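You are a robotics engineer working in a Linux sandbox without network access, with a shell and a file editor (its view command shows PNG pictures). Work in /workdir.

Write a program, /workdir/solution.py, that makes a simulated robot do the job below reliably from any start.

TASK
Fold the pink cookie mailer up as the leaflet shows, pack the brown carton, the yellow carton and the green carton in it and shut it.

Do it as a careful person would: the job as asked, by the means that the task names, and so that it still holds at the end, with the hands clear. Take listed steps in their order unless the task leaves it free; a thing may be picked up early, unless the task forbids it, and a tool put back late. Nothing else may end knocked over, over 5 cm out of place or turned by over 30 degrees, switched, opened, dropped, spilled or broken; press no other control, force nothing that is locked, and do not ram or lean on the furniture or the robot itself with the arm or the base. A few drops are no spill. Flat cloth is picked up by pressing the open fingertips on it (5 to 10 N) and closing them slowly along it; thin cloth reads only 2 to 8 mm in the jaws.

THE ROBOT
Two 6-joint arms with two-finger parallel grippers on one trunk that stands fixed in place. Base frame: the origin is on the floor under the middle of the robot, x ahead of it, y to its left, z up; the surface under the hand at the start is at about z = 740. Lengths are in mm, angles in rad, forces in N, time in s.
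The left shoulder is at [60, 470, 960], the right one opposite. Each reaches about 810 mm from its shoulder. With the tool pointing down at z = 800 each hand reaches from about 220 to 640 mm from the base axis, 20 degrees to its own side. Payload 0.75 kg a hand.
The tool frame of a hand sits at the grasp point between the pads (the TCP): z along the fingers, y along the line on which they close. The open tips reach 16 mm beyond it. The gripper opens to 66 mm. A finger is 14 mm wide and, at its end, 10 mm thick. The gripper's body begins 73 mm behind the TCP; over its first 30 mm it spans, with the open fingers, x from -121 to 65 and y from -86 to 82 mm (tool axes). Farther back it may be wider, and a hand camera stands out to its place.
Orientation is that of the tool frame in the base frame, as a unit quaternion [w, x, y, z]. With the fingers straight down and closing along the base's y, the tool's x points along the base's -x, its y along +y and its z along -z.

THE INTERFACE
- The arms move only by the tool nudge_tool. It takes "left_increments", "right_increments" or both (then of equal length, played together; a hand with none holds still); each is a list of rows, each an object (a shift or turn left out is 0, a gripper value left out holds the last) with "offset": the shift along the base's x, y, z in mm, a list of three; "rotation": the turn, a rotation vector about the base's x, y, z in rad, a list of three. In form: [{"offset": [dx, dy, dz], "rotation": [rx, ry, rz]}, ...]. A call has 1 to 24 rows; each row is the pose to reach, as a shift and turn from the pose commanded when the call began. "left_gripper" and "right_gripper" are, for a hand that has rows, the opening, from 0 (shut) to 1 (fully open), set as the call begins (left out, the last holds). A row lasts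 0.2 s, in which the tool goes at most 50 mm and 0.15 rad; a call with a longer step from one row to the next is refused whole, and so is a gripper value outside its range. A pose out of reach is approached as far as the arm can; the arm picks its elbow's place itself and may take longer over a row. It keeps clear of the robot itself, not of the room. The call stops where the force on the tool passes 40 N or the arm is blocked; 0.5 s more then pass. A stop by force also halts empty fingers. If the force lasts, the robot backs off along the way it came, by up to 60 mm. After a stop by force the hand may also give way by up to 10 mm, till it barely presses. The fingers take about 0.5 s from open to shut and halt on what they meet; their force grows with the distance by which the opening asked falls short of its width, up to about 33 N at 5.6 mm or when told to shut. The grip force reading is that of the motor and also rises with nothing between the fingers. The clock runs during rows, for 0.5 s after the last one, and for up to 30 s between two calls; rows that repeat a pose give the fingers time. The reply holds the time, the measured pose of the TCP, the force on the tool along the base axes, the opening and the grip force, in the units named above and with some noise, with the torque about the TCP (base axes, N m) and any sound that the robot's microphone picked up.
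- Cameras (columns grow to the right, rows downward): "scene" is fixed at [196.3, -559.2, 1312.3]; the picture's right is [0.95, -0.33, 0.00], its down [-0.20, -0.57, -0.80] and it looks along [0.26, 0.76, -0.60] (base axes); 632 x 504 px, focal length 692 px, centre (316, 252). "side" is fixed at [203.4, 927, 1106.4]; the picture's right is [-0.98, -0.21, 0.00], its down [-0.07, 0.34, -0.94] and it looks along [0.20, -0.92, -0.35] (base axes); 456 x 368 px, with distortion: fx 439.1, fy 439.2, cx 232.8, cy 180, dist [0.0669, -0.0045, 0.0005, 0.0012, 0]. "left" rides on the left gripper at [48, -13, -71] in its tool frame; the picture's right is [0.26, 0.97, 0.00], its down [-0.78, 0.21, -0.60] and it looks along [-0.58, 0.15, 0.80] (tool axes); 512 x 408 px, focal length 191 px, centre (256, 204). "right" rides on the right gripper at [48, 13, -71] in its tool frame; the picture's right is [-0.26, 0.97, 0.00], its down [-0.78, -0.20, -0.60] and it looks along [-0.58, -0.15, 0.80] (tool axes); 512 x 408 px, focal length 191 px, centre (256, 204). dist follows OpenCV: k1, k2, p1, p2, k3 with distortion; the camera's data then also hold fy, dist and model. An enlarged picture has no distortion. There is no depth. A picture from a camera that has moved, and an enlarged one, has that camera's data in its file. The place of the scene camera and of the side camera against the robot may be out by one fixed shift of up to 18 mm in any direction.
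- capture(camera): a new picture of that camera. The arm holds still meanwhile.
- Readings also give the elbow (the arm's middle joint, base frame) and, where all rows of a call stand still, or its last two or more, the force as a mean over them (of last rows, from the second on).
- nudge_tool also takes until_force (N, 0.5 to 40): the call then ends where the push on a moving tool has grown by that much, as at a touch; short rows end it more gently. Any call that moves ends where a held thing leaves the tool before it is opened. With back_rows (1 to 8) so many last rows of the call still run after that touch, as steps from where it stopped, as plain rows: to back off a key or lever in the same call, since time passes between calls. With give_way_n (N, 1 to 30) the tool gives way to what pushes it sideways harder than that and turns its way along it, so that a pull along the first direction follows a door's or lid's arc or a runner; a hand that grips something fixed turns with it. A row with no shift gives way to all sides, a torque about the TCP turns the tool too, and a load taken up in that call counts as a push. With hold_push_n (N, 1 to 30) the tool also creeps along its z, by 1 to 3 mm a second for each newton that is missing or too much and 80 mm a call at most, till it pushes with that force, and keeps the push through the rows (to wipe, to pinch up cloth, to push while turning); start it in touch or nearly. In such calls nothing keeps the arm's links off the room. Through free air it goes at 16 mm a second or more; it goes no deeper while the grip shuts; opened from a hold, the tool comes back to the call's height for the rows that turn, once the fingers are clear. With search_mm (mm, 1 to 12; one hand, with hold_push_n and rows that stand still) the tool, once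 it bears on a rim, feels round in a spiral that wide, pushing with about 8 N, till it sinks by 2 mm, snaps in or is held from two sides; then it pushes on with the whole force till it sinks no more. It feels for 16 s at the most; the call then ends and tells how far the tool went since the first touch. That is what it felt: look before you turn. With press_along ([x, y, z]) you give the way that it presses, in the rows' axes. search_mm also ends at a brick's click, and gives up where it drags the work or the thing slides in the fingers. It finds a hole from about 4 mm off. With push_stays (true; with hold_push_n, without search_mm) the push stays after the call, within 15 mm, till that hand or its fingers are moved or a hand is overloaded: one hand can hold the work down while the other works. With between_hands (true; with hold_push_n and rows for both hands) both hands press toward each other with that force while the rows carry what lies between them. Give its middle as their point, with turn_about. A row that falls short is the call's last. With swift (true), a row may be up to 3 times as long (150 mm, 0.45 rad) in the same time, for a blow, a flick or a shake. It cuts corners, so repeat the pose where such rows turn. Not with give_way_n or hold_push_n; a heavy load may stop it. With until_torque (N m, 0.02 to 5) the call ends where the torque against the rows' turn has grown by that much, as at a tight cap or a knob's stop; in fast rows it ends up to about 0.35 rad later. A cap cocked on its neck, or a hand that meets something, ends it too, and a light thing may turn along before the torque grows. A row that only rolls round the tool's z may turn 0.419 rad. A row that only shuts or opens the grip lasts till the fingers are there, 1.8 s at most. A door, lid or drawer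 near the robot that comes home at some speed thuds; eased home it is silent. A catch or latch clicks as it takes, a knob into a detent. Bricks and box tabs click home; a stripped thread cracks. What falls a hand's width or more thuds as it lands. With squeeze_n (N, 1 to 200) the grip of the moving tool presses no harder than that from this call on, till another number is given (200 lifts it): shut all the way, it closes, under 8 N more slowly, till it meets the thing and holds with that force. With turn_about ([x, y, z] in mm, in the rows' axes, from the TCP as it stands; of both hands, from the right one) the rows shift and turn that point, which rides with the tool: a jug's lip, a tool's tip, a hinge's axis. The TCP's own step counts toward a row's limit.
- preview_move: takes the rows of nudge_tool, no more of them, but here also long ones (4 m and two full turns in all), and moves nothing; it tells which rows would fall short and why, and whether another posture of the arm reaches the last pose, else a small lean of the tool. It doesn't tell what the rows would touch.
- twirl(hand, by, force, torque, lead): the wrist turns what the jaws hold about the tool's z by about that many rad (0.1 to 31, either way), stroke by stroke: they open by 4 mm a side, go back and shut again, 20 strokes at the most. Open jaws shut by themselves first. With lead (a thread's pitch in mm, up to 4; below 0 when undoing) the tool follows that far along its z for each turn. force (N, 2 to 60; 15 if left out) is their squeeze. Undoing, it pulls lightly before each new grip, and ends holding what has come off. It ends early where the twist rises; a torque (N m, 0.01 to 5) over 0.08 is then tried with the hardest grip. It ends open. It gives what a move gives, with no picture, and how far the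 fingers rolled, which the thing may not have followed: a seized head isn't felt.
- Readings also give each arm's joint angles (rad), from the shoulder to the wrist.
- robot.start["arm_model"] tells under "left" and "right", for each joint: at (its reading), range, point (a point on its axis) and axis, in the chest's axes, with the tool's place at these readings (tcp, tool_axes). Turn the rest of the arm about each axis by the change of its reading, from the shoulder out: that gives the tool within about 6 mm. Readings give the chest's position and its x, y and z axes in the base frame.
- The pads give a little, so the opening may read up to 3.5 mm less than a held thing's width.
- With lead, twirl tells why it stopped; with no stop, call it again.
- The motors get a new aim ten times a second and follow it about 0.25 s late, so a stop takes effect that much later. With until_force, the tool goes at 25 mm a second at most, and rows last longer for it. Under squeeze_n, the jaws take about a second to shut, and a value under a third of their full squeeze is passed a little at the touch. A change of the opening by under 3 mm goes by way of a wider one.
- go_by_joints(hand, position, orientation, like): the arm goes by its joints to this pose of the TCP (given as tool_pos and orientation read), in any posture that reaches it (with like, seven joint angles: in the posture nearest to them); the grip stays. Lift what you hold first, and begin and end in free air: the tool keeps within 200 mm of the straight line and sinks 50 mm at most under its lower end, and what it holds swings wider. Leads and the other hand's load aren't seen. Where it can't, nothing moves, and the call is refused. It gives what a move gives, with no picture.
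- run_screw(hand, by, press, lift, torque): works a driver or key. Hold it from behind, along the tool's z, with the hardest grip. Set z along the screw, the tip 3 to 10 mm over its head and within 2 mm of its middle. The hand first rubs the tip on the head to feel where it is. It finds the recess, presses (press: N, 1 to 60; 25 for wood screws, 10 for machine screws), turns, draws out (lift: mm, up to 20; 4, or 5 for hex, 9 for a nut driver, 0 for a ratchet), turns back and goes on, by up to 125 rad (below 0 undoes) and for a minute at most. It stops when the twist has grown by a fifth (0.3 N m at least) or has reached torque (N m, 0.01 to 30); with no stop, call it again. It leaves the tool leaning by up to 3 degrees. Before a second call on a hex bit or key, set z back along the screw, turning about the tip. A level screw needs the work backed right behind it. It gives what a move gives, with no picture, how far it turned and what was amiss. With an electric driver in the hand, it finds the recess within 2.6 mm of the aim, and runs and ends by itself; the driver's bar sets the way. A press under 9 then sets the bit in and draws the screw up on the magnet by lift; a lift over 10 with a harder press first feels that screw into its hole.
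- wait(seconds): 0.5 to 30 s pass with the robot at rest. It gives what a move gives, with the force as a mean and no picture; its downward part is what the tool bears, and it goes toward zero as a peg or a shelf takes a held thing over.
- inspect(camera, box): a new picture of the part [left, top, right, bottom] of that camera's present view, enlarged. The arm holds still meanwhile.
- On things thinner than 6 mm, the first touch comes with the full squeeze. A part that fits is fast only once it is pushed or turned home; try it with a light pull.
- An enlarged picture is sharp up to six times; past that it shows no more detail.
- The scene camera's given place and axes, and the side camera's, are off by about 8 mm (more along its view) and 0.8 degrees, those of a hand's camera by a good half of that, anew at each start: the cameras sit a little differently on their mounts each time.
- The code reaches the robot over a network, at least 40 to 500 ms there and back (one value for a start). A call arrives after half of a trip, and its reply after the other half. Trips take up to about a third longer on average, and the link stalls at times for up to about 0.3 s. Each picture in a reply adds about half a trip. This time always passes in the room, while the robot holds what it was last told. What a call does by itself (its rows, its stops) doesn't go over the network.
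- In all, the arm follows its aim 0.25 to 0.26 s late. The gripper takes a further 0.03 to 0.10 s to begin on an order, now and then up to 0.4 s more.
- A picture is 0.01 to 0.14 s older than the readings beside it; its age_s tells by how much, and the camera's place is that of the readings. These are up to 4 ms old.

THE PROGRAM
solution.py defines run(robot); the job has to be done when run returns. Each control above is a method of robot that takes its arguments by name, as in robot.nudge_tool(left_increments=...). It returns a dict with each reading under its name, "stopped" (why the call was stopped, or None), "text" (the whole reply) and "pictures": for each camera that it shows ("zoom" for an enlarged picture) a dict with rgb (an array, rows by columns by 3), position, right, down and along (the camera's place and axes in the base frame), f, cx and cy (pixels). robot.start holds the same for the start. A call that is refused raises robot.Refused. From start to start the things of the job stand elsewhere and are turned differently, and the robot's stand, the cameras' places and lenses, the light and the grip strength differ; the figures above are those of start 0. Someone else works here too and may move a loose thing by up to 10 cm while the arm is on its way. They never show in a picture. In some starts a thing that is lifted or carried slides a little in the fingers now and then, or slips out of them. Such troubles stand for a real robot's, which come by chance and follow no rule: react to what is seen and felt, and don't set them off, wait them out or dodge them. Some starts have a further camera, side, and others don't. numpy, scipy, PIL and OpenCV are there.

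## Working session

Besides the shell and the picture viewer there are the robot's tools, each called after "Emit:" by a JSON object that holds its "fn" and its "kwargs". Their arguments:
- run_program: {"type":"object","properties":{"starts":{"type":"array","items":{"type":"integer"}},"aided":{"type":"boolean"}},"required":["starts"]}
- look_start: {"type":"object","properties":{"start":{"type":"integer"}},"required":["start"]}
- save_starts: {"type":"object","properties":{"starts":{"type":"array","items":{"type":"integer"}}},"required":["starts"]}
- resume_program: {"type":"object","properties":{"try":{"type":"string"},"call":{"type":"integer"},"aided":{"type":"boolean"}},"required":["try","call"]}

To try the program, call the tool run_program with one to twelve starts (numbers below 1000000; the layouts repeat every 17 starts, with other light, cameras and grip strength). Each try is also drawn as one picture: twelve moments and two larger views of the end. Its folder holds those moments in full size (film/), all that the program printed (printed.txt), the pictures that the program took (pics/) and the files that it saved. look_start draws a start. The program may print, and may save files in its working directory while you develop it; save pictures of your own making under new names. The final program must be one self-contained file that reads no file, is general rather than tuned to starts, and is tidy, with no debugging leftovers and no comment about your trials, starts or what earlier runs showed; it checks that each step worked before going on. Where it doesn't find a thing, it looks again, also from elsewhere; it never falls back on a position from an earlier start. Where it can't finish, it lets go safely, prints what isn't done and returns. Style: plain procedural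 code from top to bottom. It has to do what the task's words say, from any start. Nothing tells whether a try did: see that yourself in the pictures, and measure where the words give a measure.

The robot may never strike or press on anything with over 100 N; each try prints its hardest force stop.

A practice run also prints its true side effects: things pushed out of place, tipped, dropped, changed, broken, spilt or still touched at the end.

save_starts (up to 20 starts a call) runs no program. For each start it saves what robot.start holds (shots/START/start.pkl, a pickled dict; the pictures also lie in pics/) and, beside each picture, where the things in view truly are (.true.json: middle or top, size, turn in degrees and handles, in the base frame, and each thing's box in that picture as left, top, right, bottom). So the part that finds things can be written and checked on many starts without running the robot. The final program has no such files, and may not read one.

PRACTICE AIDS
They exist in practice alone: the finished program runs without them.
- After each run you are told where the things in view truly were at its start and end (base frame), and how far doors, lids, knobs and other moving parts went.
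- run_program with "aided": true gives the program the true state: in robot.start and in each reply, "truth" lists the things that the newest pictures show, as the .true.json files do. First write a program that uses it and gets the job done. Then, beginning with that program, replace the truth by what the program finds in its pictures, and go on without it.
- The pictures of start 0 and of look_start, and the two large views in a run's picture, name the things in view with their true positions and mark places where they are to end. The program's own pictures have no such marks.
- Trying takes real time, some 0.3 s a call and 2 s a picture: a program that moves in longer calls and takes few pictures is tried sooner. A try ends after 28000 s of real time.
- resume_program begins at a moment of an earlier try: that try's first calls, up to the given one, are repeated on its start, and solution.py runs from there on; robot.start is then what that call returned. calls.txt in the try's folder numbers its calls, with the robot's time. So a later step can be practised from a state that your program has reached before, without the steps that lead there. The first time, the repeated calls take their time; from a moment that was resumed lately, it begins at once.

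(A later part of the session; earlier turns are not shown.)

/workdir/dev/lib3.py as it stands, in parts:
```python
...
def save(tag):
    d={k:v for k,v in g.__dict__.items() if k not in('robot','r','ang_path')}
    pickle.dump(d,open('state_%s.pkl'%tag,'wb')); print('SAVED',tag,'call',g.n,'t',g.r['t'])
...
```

```bash
cd /workdir; awk '/==== shut_side left/{n++} n==2' runs/114_start44/trace.txt | cut -c1-170 | sed -n '42,100p'; for s in 29 36 45 41; do echo "#### $s"; awk '/==== shut_side left/{n++} n==1' runs/114_start$s/trace.txt | cut -c1-150 | grep -A13 "right_back_wall:1721" | grep -v roll_side; grep -A1 "shut_side left" runs/114_start$s/printed.txt | cut -c1-200; done
```

```text
392 t742 rock:1768<click_side:1784 r tip[ 50.1 -58.8  82.4] err[-7.6  3.6 -0.4] F[4.8 0.6 1.5] w2.3 
393 t743 click_side:1781<shut_side:1823 l tip[-0.8 90.3 21. ] err[-0.8  1.3  0. ] F[-0.8 -1.3 13. ] w8.5 
394 t744 click_side:1782<shut_side:1823 l tip[-0.8 90.3 21. ] err[-0.8  1.3  3. ] F[-1.4  0.  18.3] w8.5 
395 t748 rock:1768<click_side:1784 r tip[ 50.6 -59.   82.5] err[-7.1  3.5 -0.3] F[6.  2.1 0. ] w2.3 
396 t750 click_side:1785<shut_side:1823 l tip[ 2.4 81.1 24.8] err[ 2.2 -5.6  6.7] F[-1.8  0.8 -2.1] w33.7 
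397 t751 click_side:1778<shut_side:1823 l tip[ 1.7 77.3 26.9] err[ 1.6 -2.5  6.9] F[-3.9  6.2  1.4] w36.3 
398 t752 click_side:1778<shut_side:1823 l tip[ 2.4 83.1 27.3] err[ 2.3 -1.9  4.3] F[ 0.9  1.5 -0.2] w19.8 stopped in row 2 (left hand): the held thing left the tool; the 
399 t754 click_side:1778<shut_side:1823 l tip[ 2.3 82.  27. ] err[ 2.2 -2.9  4. ] F[ 1.4 -2.4  1.7] w25.4 r tip[ 51.6 -61.1  82.1] err[-6.1  1.3 -0.7] F[ 2.  -1.2 10.1] w
400 t755 click_side:1778<shut_side:1823 l tip[ 0.8 88.7 25.4] err[ 0.8 -0.3 -0.6] F[ 3.6 -5.7 -8.1] w8.6 
401 t757 click_side:1779<shut_side:1823 l tip[ 0.9 88.9 25.5] err[ 0.9 -0.1 -0.5] F[ 2.4 -3.8  7.8] w8.5 
402 t758 click_side:1781<shut_side:1823 l tip[ 0.9 88.9 25.5] err[ 0.9 -0.1 -0.5] F[ 2.7 -4.   7.1] w8.7 
      f?o90 b89f?o90
404 t759 click_side:1782<shut_side:1823 l tip[ 0.6 89.2 25.3] err[0.6 0.3 1.3] F[ 1.1 -2.1 16.1] w8.7 
405 t763 rock:1768<click_side:1784 r tip[ 50.9 -59.4  82.5] err[-6.8  3.1 -0.3] F[6.7 2.4 0.5] w2.3 
406 t764 click_side:1781<shut_side:1823 l tip[ 0.5 89.1 24.9] err[0.5 0.2 0.9] F[ 0.4 -1.3 13.9] w8.8 
407 t766 click_side:1782<shut_side:1823 l tip[ 0.8 89.5 24.5] err[0.8 0.5 3.5] F[-0.1 -1.9 14.4] w8.8 
408 t770 rock:1768<click_side:1784 r tip[ 50.6 -59.   81.7] err[-7.1  3.5 -1.1] F[5.7 2.5 1.2] w2.3 
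409 t771 click_side:1781<shut_side:1823 l tip[ 0.5 89.5 23.9] err[0.5 0.6 2.9] F[ 0.7  0.1 10.9] w9.1 
410 t772 click_side:1782<shut_side:1823 l tip[ 1.2 90.  23. ] err[1.1 1.1 5. ] F[-0.1 -0.2 13.2] w9.3 
411 t776 rock:1768<click_side:1784 r tip[ 50.7 -59.   82.6] err[-7.   3.5 -0.2] F[6.1 2.6 1.3] w2.3 
412 t777 click_side:1785<shut_side:1823 l tip[ 1.3 83.4 26. ] err[ 1.2 -3.3  8. ] F[ 0.   0.1 -3.4] w34.8 
413 t779 click_side:1788<shut_side:1823 l tip[-10.   84.7 107.1] err[-0.1 -4.   7.1] F[ 0.   0.9 -2.7] w34.2 
414 t780 press_side:1794<shut_side:1824 l tip[-0.1 85.2 88.6] err[ 2.8 -2.5  8.6] F[-2.8  4.7  1.5] w0.2 
415 t782 press_side:1795<shut_side:1824 l tip[-1.3 87.5 64.2] err[ 1.6 -0.4  2.2] F[ 3.3 -2.5  6.7] w0.2 
416 t784 press_side:1796<shut_side:1824 l tip[-1.7 88.6 63.7] err[1.3 0.7 1.7] F[ 2.8 -2.1 13.3] w0.2 
417 t786 press_side:1797<shut_side:1824 l tip[  1.6  84.4 110. ] err[ 4.4 -3.4  7.9] F[-0.5  0.5 -3.2] w0.2 
418 t787 press_side:1798<shut_side:1824 l tip[  1.  171.3 154.6] err[ 3.8 -6.4 12.5] F[ 4.1 -3.8 -0.5] w0.2 
419 t788 unpinch:1424<shut_side:1825 r tip[ 59.5 -61.5  93.1] err[ 1.5  0.8 10. ] F[-0.4 -0.6 -2.3] w49.7 
420 t789 unpinch:1425<shut_side:1825 r tip[  61.3 -147.6  112.7] err[ 2.7  2.8 10.9] F[ 3.5  1.6 -3.1] w49.7 
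421 t791 unpinch:1426<shut_side:1825 r tip[  61.1 -188.3  163. ] err[ 2.5  2.1 11.2] F[ 4.8  1.9 -3. ] w49.7 
422 t792 regain:223<look:1207 
423 t793 regain:223<look:1207 
424 t797 look:1207<look_after:2247 l tip[-45.6 106.9 219. ] err[ 0.8 -1.5  0.3] F[ 3.3 -3.8  1.2] w66.0 r tip[ -51.6 -102.1  217.4] err[-0.2  1.3 -1.5] F[-0.1 -0.9 -2.9] 
      true [358.1  24.1   2. ]
      TRUE lfe=82 lbe=81 lo=48 lt=40 li=71 rfe=86 rbe=82
      front=85 back=80 lfe=84 lbe=83 lo=46 lt=84 li=27 rfe=86 rbe=83 rt=4 [356.8  24.9   2.5]
#### 29
299 t638 right_back_wall:1721<shut_side:1818 r tip[ 49.5 -60.5  80.4] err[-0.6 -0.2 -1.1] F[ 3.5 -3.5 12.2] w2.6 
300 t640 right_back_wall:1728<shut_side:1818 r tip[ 51.1 -59.8  80.2] err[-2.6  0.2 -1.4] F[-2.8 -7.6 19.5] w2.6 
301 t640 right_back_wall:1728<shut_side:1818 r tip[ 53.7 -59.7  80.8] err[-3.   0.3 -0.7] F[-3.1 -8.  19.1] w2.6 
305 t653 click_side:1778<shut_side:1823 l tip[ 1.6 77.9 20.7] err[ 1.8 -2.2  0.7] F[-0.2 -0.6  1.3] w35.7 stopped in row 3 (left hand): the held thing
306 t654 click_side:1778<shut_side:1823 l tip[ 2.  78.9 17.3] err[ 1.9 -1.  -2.8] F[ 2.9 -4.6 -2.1] w35.8 r tip[ 53.9 -58.8  80.4] err[-2.8  1.2 -1.2]
307 t657 click_side:1778<shut_side:1823 l tip[ 2.2 86.3 18.9] err[ 2.   1.4 -4.1] F[ 0.1 -0.3  0. ] w24.7 stopped in row 2 (left hand): the held thing
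308 t658 click_side:1778<shut_side:1823 l tip[ 1.2 84.5 19.8] err[ 1.2 -0.3 -3.3] F[-3.   7.2  0.7] w22.6 r tip[ 53.3 -58.6  80.4] err[-3.4  1.4 -1.1]
309 t660 click_side:1778<shut_side:1823 l tip[ 2.3 91.4 19.9] err[ 2.3  2.5 -6.1] F[ 0.4  0.5 -4.7] w8.7 
310 t661 click_side:1779<shut_side:1823 l tip[ 2.8 91.2 21.3] err[ 2.7  2.3 -4.7] F[ 2.4 -3.1 17.5] w8.7 
311 t662 click_side:1781<shut_side:1823 l tip[ 2.7 91.8 20.8] err[ 2.6  2.8 -5.2] F[ 1.4 -1.3 12.8] w8.8 
       b87f?o90
281 t604 rfe=96 rbe=85 rw=-2 [379  20   0] > shut_side left
    b87f?o90 click@click_side:1781
#### 36
327 t670 right_back_wall:1721<shut_side:1818 r tip[ 48.2 -60.2  83.6] err[-2.   1.2  1.5] F[ 1.9 -3.7 15.5] w2.2 
328 t671 right_back_wall:1728<shut_side:1818 r tip[ 52.1 -61.5  84.3] err[-3.   1.1  2.1] F[-3.1 -5.1 18.4] w2.2 
329 t672 right_back_wall:1728<shut_side:1818 r tip[ 52.3 -61.2  83.8] err[-4.9  1.4  1.6] F[-2.5 -5.3 18. ] w2.2 
330 t673 right_back_wall:1728<shut_side:1818 r tip[ 54.2 -61.   84.1] err[-4.8  1.6  2. ] F[-2.3 -5.8 18.5] w2.2 
334 t685 click_side:1778<shut_side:1823 l tip[-0.9 79.2 18.8] err[-0.7 -1.  -1.1] F[ 3.8 -7.1 -2.2] w36.0 
335 t686 click_side:1778<shut_side:1823 l tip[-1.2 84.6 19.7] err[-1.  -0.5 -3.2] F[ 0.9 -0.8  0.3] w25.4 stopped in row 2 (left hand): the held thing
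336 t688 click_side:1778<shut_side:1823 l tip[ 1.  83.9 17.8] err[ 0.9 -0.9 -5.3] F[ 3.1 -4.7 -0.1] w22.4 r tip[ 56.3 -61.3  84.1] err[-2.8  1.3  1.9]
337 t689 click_side:1778<shut_side:1823 l tip[ 0.7 90.3 18.4] err[ 0.6  1.3 -7.6] F[ 3.9 -4.3 -3.3] w8.6 
338 t690 click_side:1779<shut_side:1823 l tip[-0.4 89.9 17.9] err[-0.4  1.  -8.1] F[ 6.3 -8.  12. ] w8.6 
339 t692 click_side:1781<shut_side:1823 l tip[-0.3 90.2 17.8] err[-0.3  1.3 -8.2] F[ 5.8 -6.   9.5] w8.6 
       b86f85o90
309 t638 lt=4 rfe=93 rbe=85 [383  20   0] > shut_side left
    b86f85o90 click@click_side:1782
#### 45
300 t596 right_back_wall:1721<shut_side:1818 r tip[ 48.2 -58.7  83.2] err[-1.7 -0.4  1.5] F[ 5.  -0.1 11. ] w2.4 
301 t597 right_back_wall:1728<shut_side:1818 r tip[ 51.7 -58.8  82.4] err[-3.1 -0.8  0.7] F[-2.2 -6.2 17.7] w2.4 
302 t598 right_back_wall:1728<shut_side:1818 r tip[ 55.1 -58.4  83. ] err[-2.2 -0.4  1.2] F[-1.8 -6.1 18. ] w2.4 
306 t611 click_side:1778<shut_side:1823 l tip[ 0.2 80.  21.5] err[ 0.3 -0.1  1.5] F[ 0.6 -3.8 -2.9] w36.0 
307 t612 click_side:1778<shut_side:1823 l tip[-0.2 86.  21.3] err[-0.1  0.7 -1.7] F[ 2.  -3.  -3.3] w18.4 
308 t613 click_side:1778<shut_side:1823 l tip[ 1.  91.1 22.9] err[ 1.1  1.9 -3.1] F[ 4.  -6.6 -5.3] w8.7 
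309 t614 click_side:1779<shut_side:1823 l tip[ 1.1 91.4 22.9] err[ 1.2  2.2 -3. ] F[ 4.3 -5.1 13. ] w8.7 
310 t615 click_side:1781<shut_side:1823 l tip[ 0.3 90.8 22.9] err[ 0.5  1.5 -3. ] F[ 4.9 -4.1 14.5] w8.9 
       b86f?o90
312 t616 click_side:1782<shut_side:1823 l tip[ 0.5 90.8 23. ] err[ 0.6  1.6 -1. ] F[ 1.3 -1.9 14.7] w8.9 
313 t617 click_side:1781<shut_side:1823 l tip[ 0.4 91.1 21.1] err[ 0.5  1.9 -2.8] F[ 3.2 -4.8 15.1] w9.1 heard: click
282 t566 rfe=96 rbe=85 [379  22   0] > shut_side left
    b86f?o90 click@click_side:1781
#### 41
318 t667 right_back_wall:1721<shut_side:1818 r tip[ 46.2 -61.1  83.1] err[-3.8  2.  -0.2] F[ 0.9 -4.2 16.1] w2.2 
319 t668 right_back_wall:1728<shut_side:1818 r tip[ 52.1 -63.5  83.7] err[-4.9  1.6  0.3] F[-2.  -5.1 18.2] w2.2 
320 t669 right_back_wall:1728<shut_side:1818 r tip[ 54.1 -63.5  83.9] err[-5.   1.6  0.5] F[-2.  -5.5 18. ] w2.2 
324 t682 click_side:1778<shut_side:1823 l tip[ 0.6 77.  20.1] err[ 0.8 -3.2  0.1] F[-2.1  1.2  0.4] w38.3 stopped in row 3 (left hand): the held thing
325 t683 click_side:1778<shut_side:1823 l tip[ 2.5 75.6 17.1] err[ 2.3 -4.2 -2.9] F[ 2.4 -4.4 -2.6] w36.3 r tip[ 55.1 -63.   83.5] err[-4.1  2.1  0.1]
326 t684 click_side:1778<shut_side:1823 l tip[ 4.2 83.5 18.5] err[ 4.1 -1.5 -4.5] F[-0.1 -0.2  0.8] w25.1 stopped in row 2 (left hand): the held thing
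327 t686 click_side:1778<shut_side:1823 l tip[ 3.8 83.  19.2] err[ 3.7 -1.9 -3.8] F[ 4.1 -4.  -3.3] w22.1 r tip[ 55.6 -63.3  83.7] err[-3.7  1.8  0.4]
328 t688 click_side:1778<shut_side:1823 l tip[ 3.  88.7 19.3] err[ 3.  -0.2 -6.7] F[ 4.7 -4.3 -3. ] w8.7 
329 t689 click_side:1779<shut_side:1823 l tip[ 2.7 88.9 18.6] err[ 2.6 -0.1 -7.4] F[ 8.4 -8.8 11.9] w8.6 
330 t691 click_side:1781<shut_side:1823 l tip[ 2.7 89.3 18.4] err[ 2.6  0.4 -7.6] F[ 7.6 -8.9 10.4] w8.7 
       b87f81o90
299 t632 rfe=87 rbe=86 [382  17   1] > shut_side left
   367 track True li 88/99
```

```bash
cd /workdir; python3 - <<'E'
from PIL import Image
import glob
fs=['runs/114_start44/pics/336_side.png','runs/114_start44/pics/419_side.png']+[sorted(glob.glob(f'runs/114_start{s}/pics/*side.png'))[-1] for s in (22,)]
print([ [g.split('/')[-1] for g in sorted(glob.glob(f'runs/114_start{s}/pics/*side.png'))] for s in (22,29,36,41,45)])
fs=fs[:2]
W=Image.new('RGB',(1500,750))
for i,f in enumerate(fs):
    im=Image.open(f); print(im.size)
    W.paste(im.crop((110,70,290,250)).resize((750,750),Image.LANCZOS),(750*i,0))
W.save('v/a.png')
E
```

```text
[['000_side.png', '370_side.png', '382_side.png', '398_side.png', '450_side.png', '463_side.png', '480_side.png', '535_side.png', '547_side.png', '564_side.png'], ['000_side.png', '354_side.png', '679_side.png', '681_side.png', '683_side.png', '685_side.png', '687_side.png', '689_side.png', '692_side.png'], ['000_side.png', '384_side.png', '675_side.png', '677_side.png', '679_side.png', '681_side.png', '683_side.png', '685_side.png', '689_side.png'], ['000_side.png', '374_side.png', '386_side.png', '686_side.png', '688_side.png', '690_side.png', '692_side.png', '694_side.png', '696_side.png', '700_side.png'], ['000_side.png', '353_side.png', '670_side.png', '672_side.png',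 '674_side.png', '676_side.png', '678_side.png', '680_side.png', '684_side.png']]
(456, 368)
(456, 368)
```

View /workdir/v/a.png

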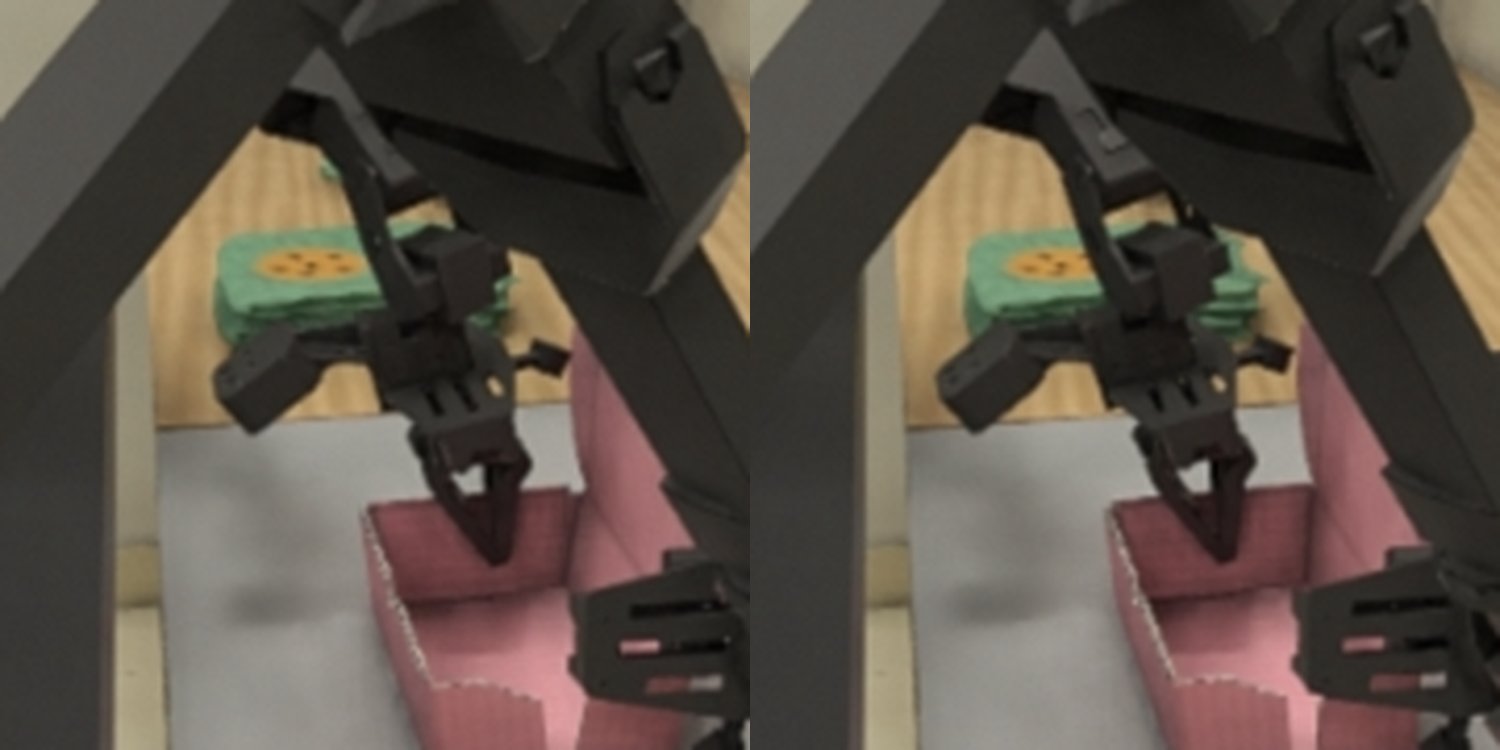

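```bash
cd /workdir; cat runs/114_start32/printed.txt | cut -c1-170 | head -40; awk '/==== raise_front/{n++} n==1' runs/114_start32/trace.txt | cut -c1-250 | head -48
```

```text
cal 46 89.2 [306.9 124.6  11.4] ['scene', 'side'] off [5.9 2.6] 0.4
116 t223  [307 125  11] > slide_blank
135 t254  [318 133  23] > rfb
203 t383 front=7 [323 133  26] > rfb
   STOP 228 t427 raise_front_and_back:1569 r tip[-34.1 -59.   30.6]  
raise_front_and_back: stopped in row 3 (left hand): the force on the tool passed its limit at 40 N (the readings are from after the stop); the commanded pose is now the m
   242 track False
247 t449 front=55 [361 153  32] > slide_blank
266 t484 rt=4 [323 135  26] > rfb
   STOP 280 t508 raise_front_and_back:1569 r tip[-31.2 -57.5  34.9]  
raise_front_and_back: stopped in row 2 (left hand): the force on the tool passed its limit at 40 N (the readings are from after the stop); the commanded pose is now the m
   294 track False
299 t530 front=58 [362 158  30] > slide_blank
318 t563  [325 134  27] > rfb
   STOP 332 t587 raise_front_and_back:1569 r tip[-33.9 -58.6  31.3]  
raise_front_and_back: stopped in row 3 (left hand): the force on the tool passed its limit at 40 N (the readings are from after the stop); the commanded pose is now the m
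   346 track False
351 t609  [360 153  30] > slide_blank
370 t642  [321 135  27] > rfb
END 370 t642 real 03:07+1126 pics 137 cpu 13 | front=58 rt=3 ri=-3 [321.  135.1  26.6]
==== raise_front_and_back
136 t262 press_down:1389<raise_front_and_back:1552 l tip[  8.3 -11.3  72.7] err[-3.7  7.  17.5] F[-0.2  0.5  1.9] w0.0 
137 t263 press_down:1389<raise_front_and_back:1552 l tip[ 11.2 -16.5  53.2] err[-1.2  2.  -1.9] F[0.9 0.1 1.9] w0.0 
140 t265 press_down:1391<raise_front_and_back:1552 l tip[ 10.4 -18.5  18.4] err[-2.   0.1  0.2] F[-0.8  3.   1.4] w0.0 
141 t267 press_down:1392<raise_front_and_back:1552 l tip[  9.6 -17.2   8. ] err[-2.8  1.3 -2.1] F[ 1.2 -4.5 12.3] w0.0 
142 t270 look:1207<raise_front_and_back:1555 r tip[-82.8 -74.4 222.2] err[ 1.9 -0.3  3.4] F[ 3.9  4.7 -0.3] w66.2 
      true [315.8 134.6  23.4]
      TRUE 
       [316.4 132.3  23.2]
146 t274 scoop_front:1514<raise_front_and_back:1559 r tip[-87.1 -36.3  77.1] err[ 1.6 -0.7  1. ] F[-5.8 -3.5  0.1] w66.2 
147 t276 scoop_front:1515<raise_front_and_back:1559 r tip[-82.3 -36.5  14.5] err[ 2.3 -0.9  1.3] F[-4.5 -3.5  1.8] w66.2 
148 t277 scoop_front:1516<raise_front_and_back:1559 r tip[-81.5 -36.1   9.8] err[ 2.  -0.6  0.6] F[-3.9 -3.5  1.5] w66.2 
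149 t279 settle:383<scoop_front:1517 r tip[-85.2 -33.8   9.6] err[-1.7  1.7  0.4] F[-4.3 -3.8  1.6] w66.2 
150 t281 settle:383<scoop_front:1517 r tip[-84.9 -35.7   7. ] err[-1.3 -0.1 -2.2] F[-4.3 -2.9  2.9] w66.2 
151 t282 scoop_front:1519<raise_front_and_back:1559 r tip[-84.2 -36.4   4.4] err[-0.7 -0.9 -2.8] F[2.1 2.7 9.3] w66.1 
152 t284 scoop_front:1520<raise_front_and_back:1559 l tip[ 11.4 -16.1   7.8] err[-2.4  2.1 -2.4] F[10.6 -5.2 13.6] w0.0 r tip[-77.6 -37.2   4.9] err[-1.1 -1.7 -2.3] F[-2.9  4.5 20.7] w66.2 
153 t288 scoop_front:1525<raise_front_and_back:1559 l tip[ 10.  -15.8   7.7] err[-3.7  2.3 -2.5] F[ 0.7  4.5 12.8] w0.0 r tip[-39.2 -46.   57.5] err[ 4.6 -5.4 -0.8] F[-5.7 -3.1  0.7] w66.2 
154 t291 scoop_front:1527<raise_front_and_back:1559 l tip[  9.6 -16.6   7.8] err[-4.2  1.6 -2.4] F[ 6.  -1.  14.1] w0.0 r tip[ -0.9 -57.7  39. ] err[  9.6 -10.2  -2.2] F[-7.3 -4.   0.9] w66.2 
155 t294 scoop_front:1528<raise_front_and_back:1559 l tip[  9.7 -16.4   7.8] err[-4.   1.7 -2.4] F[-3.3  2.2  8.5] w0.0 r tip[-76.9 -34.3 105.1] err[-0.1  1.3 -1. ] F[-0.5 -0.9 -3.5] w66.2 
156 t297 look:1207<raise_front_and_back:1560 r tip[-83.2 -73.1 219.4] err[1.6 1.  0.6] F[ 4.6  3.8 -0.4] w66.2 
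      true [314.8 134.6  23.4]
      TRUE 
       [316.  133.4  23.5]
160 t301 scoop_front:1514<raise_front_and_back:1559 r tip[-89.1 -34.3  76.6] err[-0.4  1.2  0.4] F[-3.7 -2.1  0.8] w66.2 
161 t304 scoop_front:1515<raise_front_and_back:1559 r tip[-84.7 -35.5  13.1] err[-0.2  0.  -0.1] F[-4.4 -3.2  1.4] w66.2 
162 t305 scoop_front:1516<raise_front_and_back:1559 r tip[-83.7 -36.    9.4] err[-0.2 -0.4  0.3] F[-3.7 -2.9  2.1] w66.2 
163 t307 scoop_front:1519<raise_front_and_back:1559 r tip[-83.5 -37.3   4.8] err[ 0.  -1.7 -2.4] F[2.6 2.2 8.2] w66.1 
164 t309 scoop_front:1520<raise_front_and_back:1559 l tip[ 10.8 -17.8   7.9] err[-2.8  1.6 -2.3] F[ 8.2 -2.8 12.5] w0.0 r tip[-77.8 -37.    4.9] err[-1.2 -1.5 -2.2] F[-4.4  1.8 20.8] w66.2 
165 t313 scoop_front:1525<raise_front_and_back:1559 l tip[ 10.5 -19.    7.8] err[-3.1  0.4 -2.4] F[0.3 2.5 7.9] w0.0 r tip[-37.2 -45.9  57.2] err[ 6.6 -5.3 -1. ] F[-7.  -3.5  0.1] w66.2 
166 t315 scoop_front:1527<raise_front_and_back:1559 l tip[ 10.  -19.2   7.8] err[-3.7  0.3 -2.4] F[ 4.8 -3.   9.2] w0.0 r tip[ -2.3 -57.2  38.4] err[ 8.3 -9.6 -2.8] F[-7.4 -3.3  0.6] w66.2 
167 t318 scoop_front:1528<raise_front_and_back:1559 l tip[ 10.4 -18.8   8.1] err[-3.2  0.6 -2. ] F[-2.2 -0.6  5.6] w0.0 r tip[-78.4 -35.1 104.1] err[-1.5  0.5 -2. ] F[-0.2 -0.9 -3. ] w66.2 
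168 t322 look:1207<raise_front_and_back:1560 r tip[-85.3 -72.8 218.5] err[-0.4  1.  -0.3] F[4.9 4.4 0.3] w66.2 
      true [316.8 132.6  23.4]
      TRUE 
       [317.3 130.5  23.8]
172 t327 scoop_front:1514<raise_front_and_back:1559 r tip[-89.8 -36.   76.2] err[-1.  -0.5 -0. ] F[-5.1 -2.4  0.5] w66.2 
173 t329 scoop_front:1515<raise_front_and_back:1559 r tip[-85.1 -34.9  13.4] err[-0.6  0.6  0.2] F[-3.5 -4.   1.7] w66.2 
174 t331 scoop_front:1516<raise_front_and_back:1559 r tip[-83.8 -35.3   8.6] err[-0.3  0.2 -0.6] F[-4.2 -2.8  2.1] w66.2 
175 t332 scoop_front:1519<raise_front_and_back:1559 r tip[-83.4 -37.1   5.1] err[ 0.2 -1.6 -2.1] F[3.2 2.3 8. ] w65.7 
176 t334 scoop_front:1520<raise_front_and_back:1559 l tip[ 10.2 -15.1   7.7] err[-3.3  1.1 -2.5] F[ 8.5 -2.8 10.8] w0.0 r tip[-77.2 -38.6   4.1] err[-0.6 -3.1 -3.1] F[-3.1  2.5 20.9] w66.4 
177 t338 scoop_front:1525<raise_front_and_back:1559 l tip[  9.1 -13.9   8.1] err[-4.3  2.3 -2.1] F[ 1.   1.8 11.9] w0.0 r tip[-38.1 -47.2  56. ] err[ 5.7 -6.5 -2.2] F[-7.5 -3.9  1.1] w66.4 
178 t341 scoop_front:1527<raise_front_and_back:1559 l tip[  8.4 -13.5   8. ] err[-5.   2.7 -2.2] F[ 4.1 -1.1 10.8] w0.0 r tip[ -0.9 -57.9  40.2] err[  9.6 -10.3  -1. ] F[-7.7 -4.3  1. ] w66.4 
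179 t344 scoop_front:1528<raise_front_and_back:1559 l tip[  9.2 -14.1   8.2] err[-4.3  2.1 -2. ] F[-3.6  0.9  6.5] w0.0 r tip[-77.6 -35.2 104.1] err[-0.8  0.4 -2. ] F[-0.5  0.2 -3.3] w66.4 
180 t347 look:1207<raise_front_and_back:1560 r tip[-84.6 -72.9 218.4] err[ 1.   0.1 -0.3] F[4.5 4.7 0.2] w66.4 
      true [317.8 134.6  24.4]
      TRUE 
       [317.4 132.8  24.5]
184 t352 scoop_front:1514<raise_front_and_back:1559 r tip[-88.2 -35.9  75.8] err[ 0.6 -0.4 -0.4] F[-5.4 -2.9  0.3] w66.4 
```

```bash
cd /workdir; grep -h "stopped" runs/11[124]_*/trace.txt | grep -v "left the tool" | awk '{print $3}' | sort | uniq -c; for s in 22 29 36 41 44 45; do echo "## $s"; awk '/==== raise_front/{n++} /==== crease_front/{n=0} n>=1' runs/114_start$s/trace.txt | grep -E "press_down:|scoop_front|raise_front_and_back:15(6|7)" | grep -E "l tip" | sed -E 's/r tip.*w[0-9.]+ //' | awk '{$2="";print}' | cut -c1-125 | sed -n '3,13p'; done
```

```text
      3 raise_front_and_back:1569
      1 scoop_front:1502<raise_front_and_back:1541
      3 scoop_front:1507<raise_front_and_back:1541
      1 scoop_front:1525<raise_front_and_back:1559
## 22
118  press_down:1391<raise_front_and_back:1552 l tip[ 9.3 -17.9 16.2] err[-3.2 0.6 -2. ] F[-1.1 3.1 2.5] w0.2
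119  press_down:1392<raise_front_and_back:1552 l tip[ 9.6 -18.4 7.6] err[-2.8 0.2 -2.6] F[ 2.1 -5.7 12.6] w0.2
128  scoop_front:1520<raise_front_and_back:1559 l tip[ 10.1 -16.4 6.9] err[-3.9 1.4 -3.3] F[ 9.7 -6.5 14. ] w0.2
129  scoop_front:1525<raise_front_and_back:1559 l tip[ 11. -17.2 9.7] err[-3. 0.7 -0.5] F[-1. -0. 1.] w0.2 stopped in row 15 
163  press_down:1389<raise_front_and_back:1552 l tip[ 9. -14. 75.5] err[-2.8 4.5 20.1] F[ 1. -0.2 0.9] w0.0
164  press_down:1389<raise_front_and_back:1552 l tip[ 11.6 -17.6 56.4] err[-0.6 1. 1. ] F[ 1.3 -0.3 1.6] w0.0
167  press_down:1391<raise_front_and_back:1552 l tip[ 11.7 -18.4 18.9] err[-0.5 0.3 0.5] F[-2.4 3.3 1.8] w0.0
168  press_down:1392<raise_front_and_back:1552 l tip[ 10.7 -16.1 7.4] err[-1.6 2.5 -2.9] F[ 1.9 -6.2 12.1] w0.0
176  scoop_front:1523<raise_front_and_back:1559 l tip[ 11.5 -14.6 7.4] err[-2. 3.1 -3. ] F[ 8.4 -1.6 11.2] w0.0
177  scoop_front:1525<raise_front_and_back:1559 l tip[ 13. -13.3 6.8] err[-0.5 4.3 -3.5] F[ 2.4 3. 12.9] w0.0
178  scoop_front:1527<raise_front_and_back:1559 l tip[ 12. -14.5 7.1] err[-1.5 3.2 -3.2] F[ 6.6 -2.2 11.7] w0.0
## 29
136  press_down:1391<raise_front_and_back:1552 l tip[ 10. -19.1 18.1] err[-2.4 -0.6 -0.1] F[-1.8 2.8 1.5] w0.0
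137  press_down:1392<raise_front_and_back:1552 l tip[ 8. -15.8 7.4] err[-4.4 2.6 -2.7] F[ 2.1 -5.9 14.7] w0.0
146  scoop_front:1520<raise_front_and_back:1559 l tip[ 7.3 -16.6 7.9] err[-5. 3.1 -2.3] F[ 9.2 -2.8 14.9] w0.0
147  scoop_front:1525<raise_front_and_back:1559 l tip[ 9.3 -16.6 8.2] err[-3. 3.2 -2. ] F[1.6 0.6 9.8] w0.0
148  scoop_front:1527<raise_front_and_back:1559 l tip[ 7.8 -16.7 7.8] err[-4.4 3.1 -2.3] F[ 5. 0.5 10.9] w0.0
149  scoop_front:1528<raise_front_and_back:1559 l tip[ 8.1 -16.8 7.2] err[-4.2 2.9 -2.9] F[-2.8 2.3 6.3] w0.0
157  scoop_front:1523<raise_front_and_back:1559 l tip[ 7.8 -18.6 8.1] err[-2.8 2.7 -2.1] F[ 8.4 -3.9 9.3] w0.0
158  scoop_front:1525<raise_front_and_back:1559 l tip[ 7.3 -18.4 7.4] err[-3.2 2.9 -2.7] F[ 3. -0.2 7.8] w0.0
159  scoop_front:1527<raise_front_and_back:1559 l tip[ 7. -19.1 7.5] err[-3.6 2.2 -2.6] F[ 5.8 -2.5 10.5] w0.0
160  scoop_front:1528<raise_front_and_back:1559 l tip[ 7. -19.1 7.5] err[-3.6 2.2 -2.6] F[-3.1 0.3 5.2] w0.0
167  raise_front_and_back:1568 l tip[ 6.1 -17.3 7.6] err[-0.8 3.3 -2.6] F[-0.3 0.1 3.9] w0.0
## 36
138  press_down:1391<raise_front_and_back:1552 l tip[ 10.4 -17.1 18.4] err[-1.9 1.4 0.2] F[-1.2 2.4 2.4] w0.0
139  press_down:1392<raise_front_and_back:1552 l tip[ 9.2 -13.5 7. ] err[-3.1 4.9 -3. ] F[ 1.2 -5.6 12.4] w0.0
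148  scoop_front:1520<raise_front_and_back:1559 l tip[ 9.4 -14.6 7.5] err[-4.3 5. -2.6] F[ 9.6 -4.3 13. ] w0.0
149  scoop_front:1525<raise_front_and_back:1559 l tip[ 9.9 -14.2 8.2] err[-3.8 5.4 -1.9] F[ 1. 2.3 12.4] w0.0
150  scoop_front:1527<raise_front_and_back:1559 l tip[ 8.1 -14.7 7.6] err[-5.5 4.9 -2.5] F[ 4.7 0.9 11.6] w0.0
151  scoop_front:1528<raise_front_and_back:1559 l tip[ 11.3 -15.4 8.6] err[-2.4 4.2 -1.5] F[-1.2 -0. 4.4] w0.0
160  scoop_front:1520<raise_front_and_back:1559 l tip[ 7.8 -14.9 7.5] err[-5.1 5.5 -2.6] F[ 7. -4.6 9.9] w0.0
161  scoop_front:1525<raise_front_and_back:1559 l tip[ 8.6 -15.2 8.2] err[-4.3 5.1 -1.9] F[-0.3 2.6 8.2] w0.0
162  scoop_front:1527<raise_front_and_back:1559 l tip[ 6.7 -15.7 7.5] err[-6.2 4.6 -2.6] F[2.6 0.2 9.5] w0.0
163  scoop_front:1528<raise_front_and_back:1559 l tip[ 8.4 -16. 8.4] err[-4.5 4.3 -1.6] F[-3.1 1.1 4.3] w0.0
172  scoop_front:1520<raise_front_and_back:1559 l tip[ 6.6 -14. 7.8] err[-5. 6.1 -2.3] F[ 7.7 -1.5 11.2] w0.0
## 41
140  press_down:1391<raise_front_and_back:1552 l tip[ 9. -17.8 17.4] err[-3.4 0.7 -0.7] F[-1.7 2.7 2.8] w0.0
141  press_down:1392<raise_front_and_back:1552 l tip[ 9.3 -15.9 6.2] err[-3.1 2.5 -3.9] F[ 1. -4.9 11.3] w0.0
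152  scoop_front:1520<raise_front_and_back:1559 l tip[ 10.1 -14.5 5.8] err[-3.4 3.7 -4.3] F[ 8.8 -1.4 14.6] w0.0
153  scoop_front:1525<raise_front_and_back:1559 l tip[ 9.9 -14.9 6.3] err[-3.6 3.2 -3.7] F[ 0. 3.5 11.5] w0.0
154  scoop_front:1527<raise_front_and_back:1559 l tip[ 9.8 -15.4 6.2] err[-3.7 2.8 -3.9] F[ 6.6 -0.7 11.9] w0.0
155  scoop_front:1528<raise_front_and_back:1559 l tip[ 9.8 -15.5 6.7] err[-3.7 2.7 -3.4] F[-2.8 0.5 6. ] w0.0
164  scoop_front:1520<raise_front_and_back:1559 l tip[ 8.9 -13.6 5.8] err[-4.1 3.5 -4.3] F[ 6.6 1.3 13.6] w0.0
165  scoop_front:1525<raise_front_and_back:1559 l tip[ 12.1 -14.1 7. ] err[-1. 2.9 -3. ] F[0.4 0.3 7.6] w0.0
166  scoop_front:1527<raise_front_and_back:1559 l tip[ 7.6 -15.4 6.2] err[-5.4 1.7 -3.9] F[ 3.4 -1.2 6.7] w0.0
167  scoop_front:1528<raise_front_and_back:1559 l tip[ 10.3 -14.8 7.5] err[-2.8 2.3 -2.6] F[-1.7 -1. 4.3] w0.0
175  scoop_front:1523<raise_front_and_back:1559 l tip[ 5.4 -14.5 7. ] err[-2.4 3.6 -3.1] F[ 8.1 -2.5 9.1] w0.0
## 44
121  press_down:1391<raise_front_and_back:1552 l tip[ 10.2 -18.2 17.5] err[-2.2 0.3 -0.7] F[-1.3 4.5 1.8] w0.1
122  press_down:1392<raise_front_and_back:1552 l tip[ 9.6 -16.2 6.9] err[-2.8 2.3 -3.2] F[ 2.3 -4.8 10.6] w0.1
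131  scoop_front:1520<raise_front_and_back:1559 l tip[ 9.6 -15.2 6.4] err[-3.9 3.3 -3.7] F[ 8.4 -4.7 15.2] w0.1
132  scoop_front:1525<raise_front_and_back:1559 l tip[ 12.2 -14.8 6.6] err[-1.3 3.6 -3.5] F[ 0.1 2.2 14.2] w0.1
133  scoop_front:1527<raise_front_and_back:1559 l tip[ 8.9 -17. 7.1] err[-4.6 1.5 -3.1] F[ 4.7 -0.7 12.3] w0.1
134  scoop_front:1528<raise_front_and_back:1559 l tip[ 8.9 -16.5 6.8] err[-4.6 1.9 -3.3] F[-2.5 0.7 7.3] w0.1
142  scoop_front:1523<raise_front_and_back:1559 l tip[ 8.6 -15. 6.5] err[-3.7 2.5 -3.6] F[10.3 -3.7 9.8] w0.1
143  scoop_front:1525<raise_front_and_back:1559 l tip[ 9.4 -13.9 6.8] err[-2.9 3.6 -3.4] F[ 3.2 -0.3 9.9] w0.1
144  scoop_front:1527<raise_front_and_back:1559 l tip[ 8.9 -14.3 6.4] err[-3.4 3.2 -3.8] F[ 6.7 -4.3 10.3] w0.1
145  scoop_front:1528<raise_front_and_back:1559 l tip[ 9.9 -14.4 6.9] err[-2.4 3.2 -3.3] F[-1.2 1. 6. ] w0.1
152  raise_front_and_back:1568 l tip[ 6. -14.3 7.3] err[-0.5 2.8 -2.9] F[-0.6 -0.3 5.1] w0.1
## 45
136  press_down:1391<raise_front_and_back:1552 l tip[ 11.3 -17.9 17.2] err[-1.1 0.7 -1. ] F[-2. 3.2 1.7] w0.0
137  press_down:1392<raise_front_and_back:1552 l tip[ 10.8 -17.3 7.2] err[-1.7 1.3 -3. ] F[ 2.6 -5.3 12.2] w0.0
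146  scoop_front:1520<raise_front_and_back:1559 l tip[ 9.6 -14.9 6.6] err[-3.1 3. -3.6] F[ 9.3 -4.3 11.6] w0.0
147  scoop_front:1525<raise_front_and_back:1559 l tip[ 10.1 -15.2 6.8] err[-2.6 2.7 -3.3] F[ 0.1 2.7 11.9] w0.0
148  scoop_front:1527<raise_front_and_back:1559 l tip[ 9.1 -15.7 6.9] err[-3.6 2.2 -3.2] F[ 6.5 -1.7 11.2] w0.0
149  scoop_front:1528<raise_front_and_back:1559 l tip[ 9.5 -16. 7.7] err[-3.2 2. -2.4] F[-2.8 0.2 5.6] w0.0
157  scoop_front:1523<raise_front_and_back:1559 l tip[ 8.6 -15.9 7.1] err[-2.6 3.1 -3.1] F[ 8.6 -3.9 9.5] w0.0
158  scoop_front:1525<raise_front_and_back:1559 l tip[ 9.1 -15.6 7. ] err[-2.1 3.4 -3.2] F[2.9 1.1 8.8] w0.0
159  scoop_front:1527<raise_front_and_back:1559 l tip[ 9.6 -16.3 7.3] err[-1.6 2.8 -2.9] F[ 5.8 -1.2 10.1] w0.0
160  scoop_front:1528<raise_front_and_back:1559 l tip[ 8.9 -15.9 7.3] err[-2.3 3.1 -2.8] F[-2. 1.1 5.5] w0.0
167  raise_front_and_back:1568 l tip[ 8.6 -16.2 8.2] err[ 0.8 2.8 -1.9] F[0.7 0.1 4.1] w0.0
```

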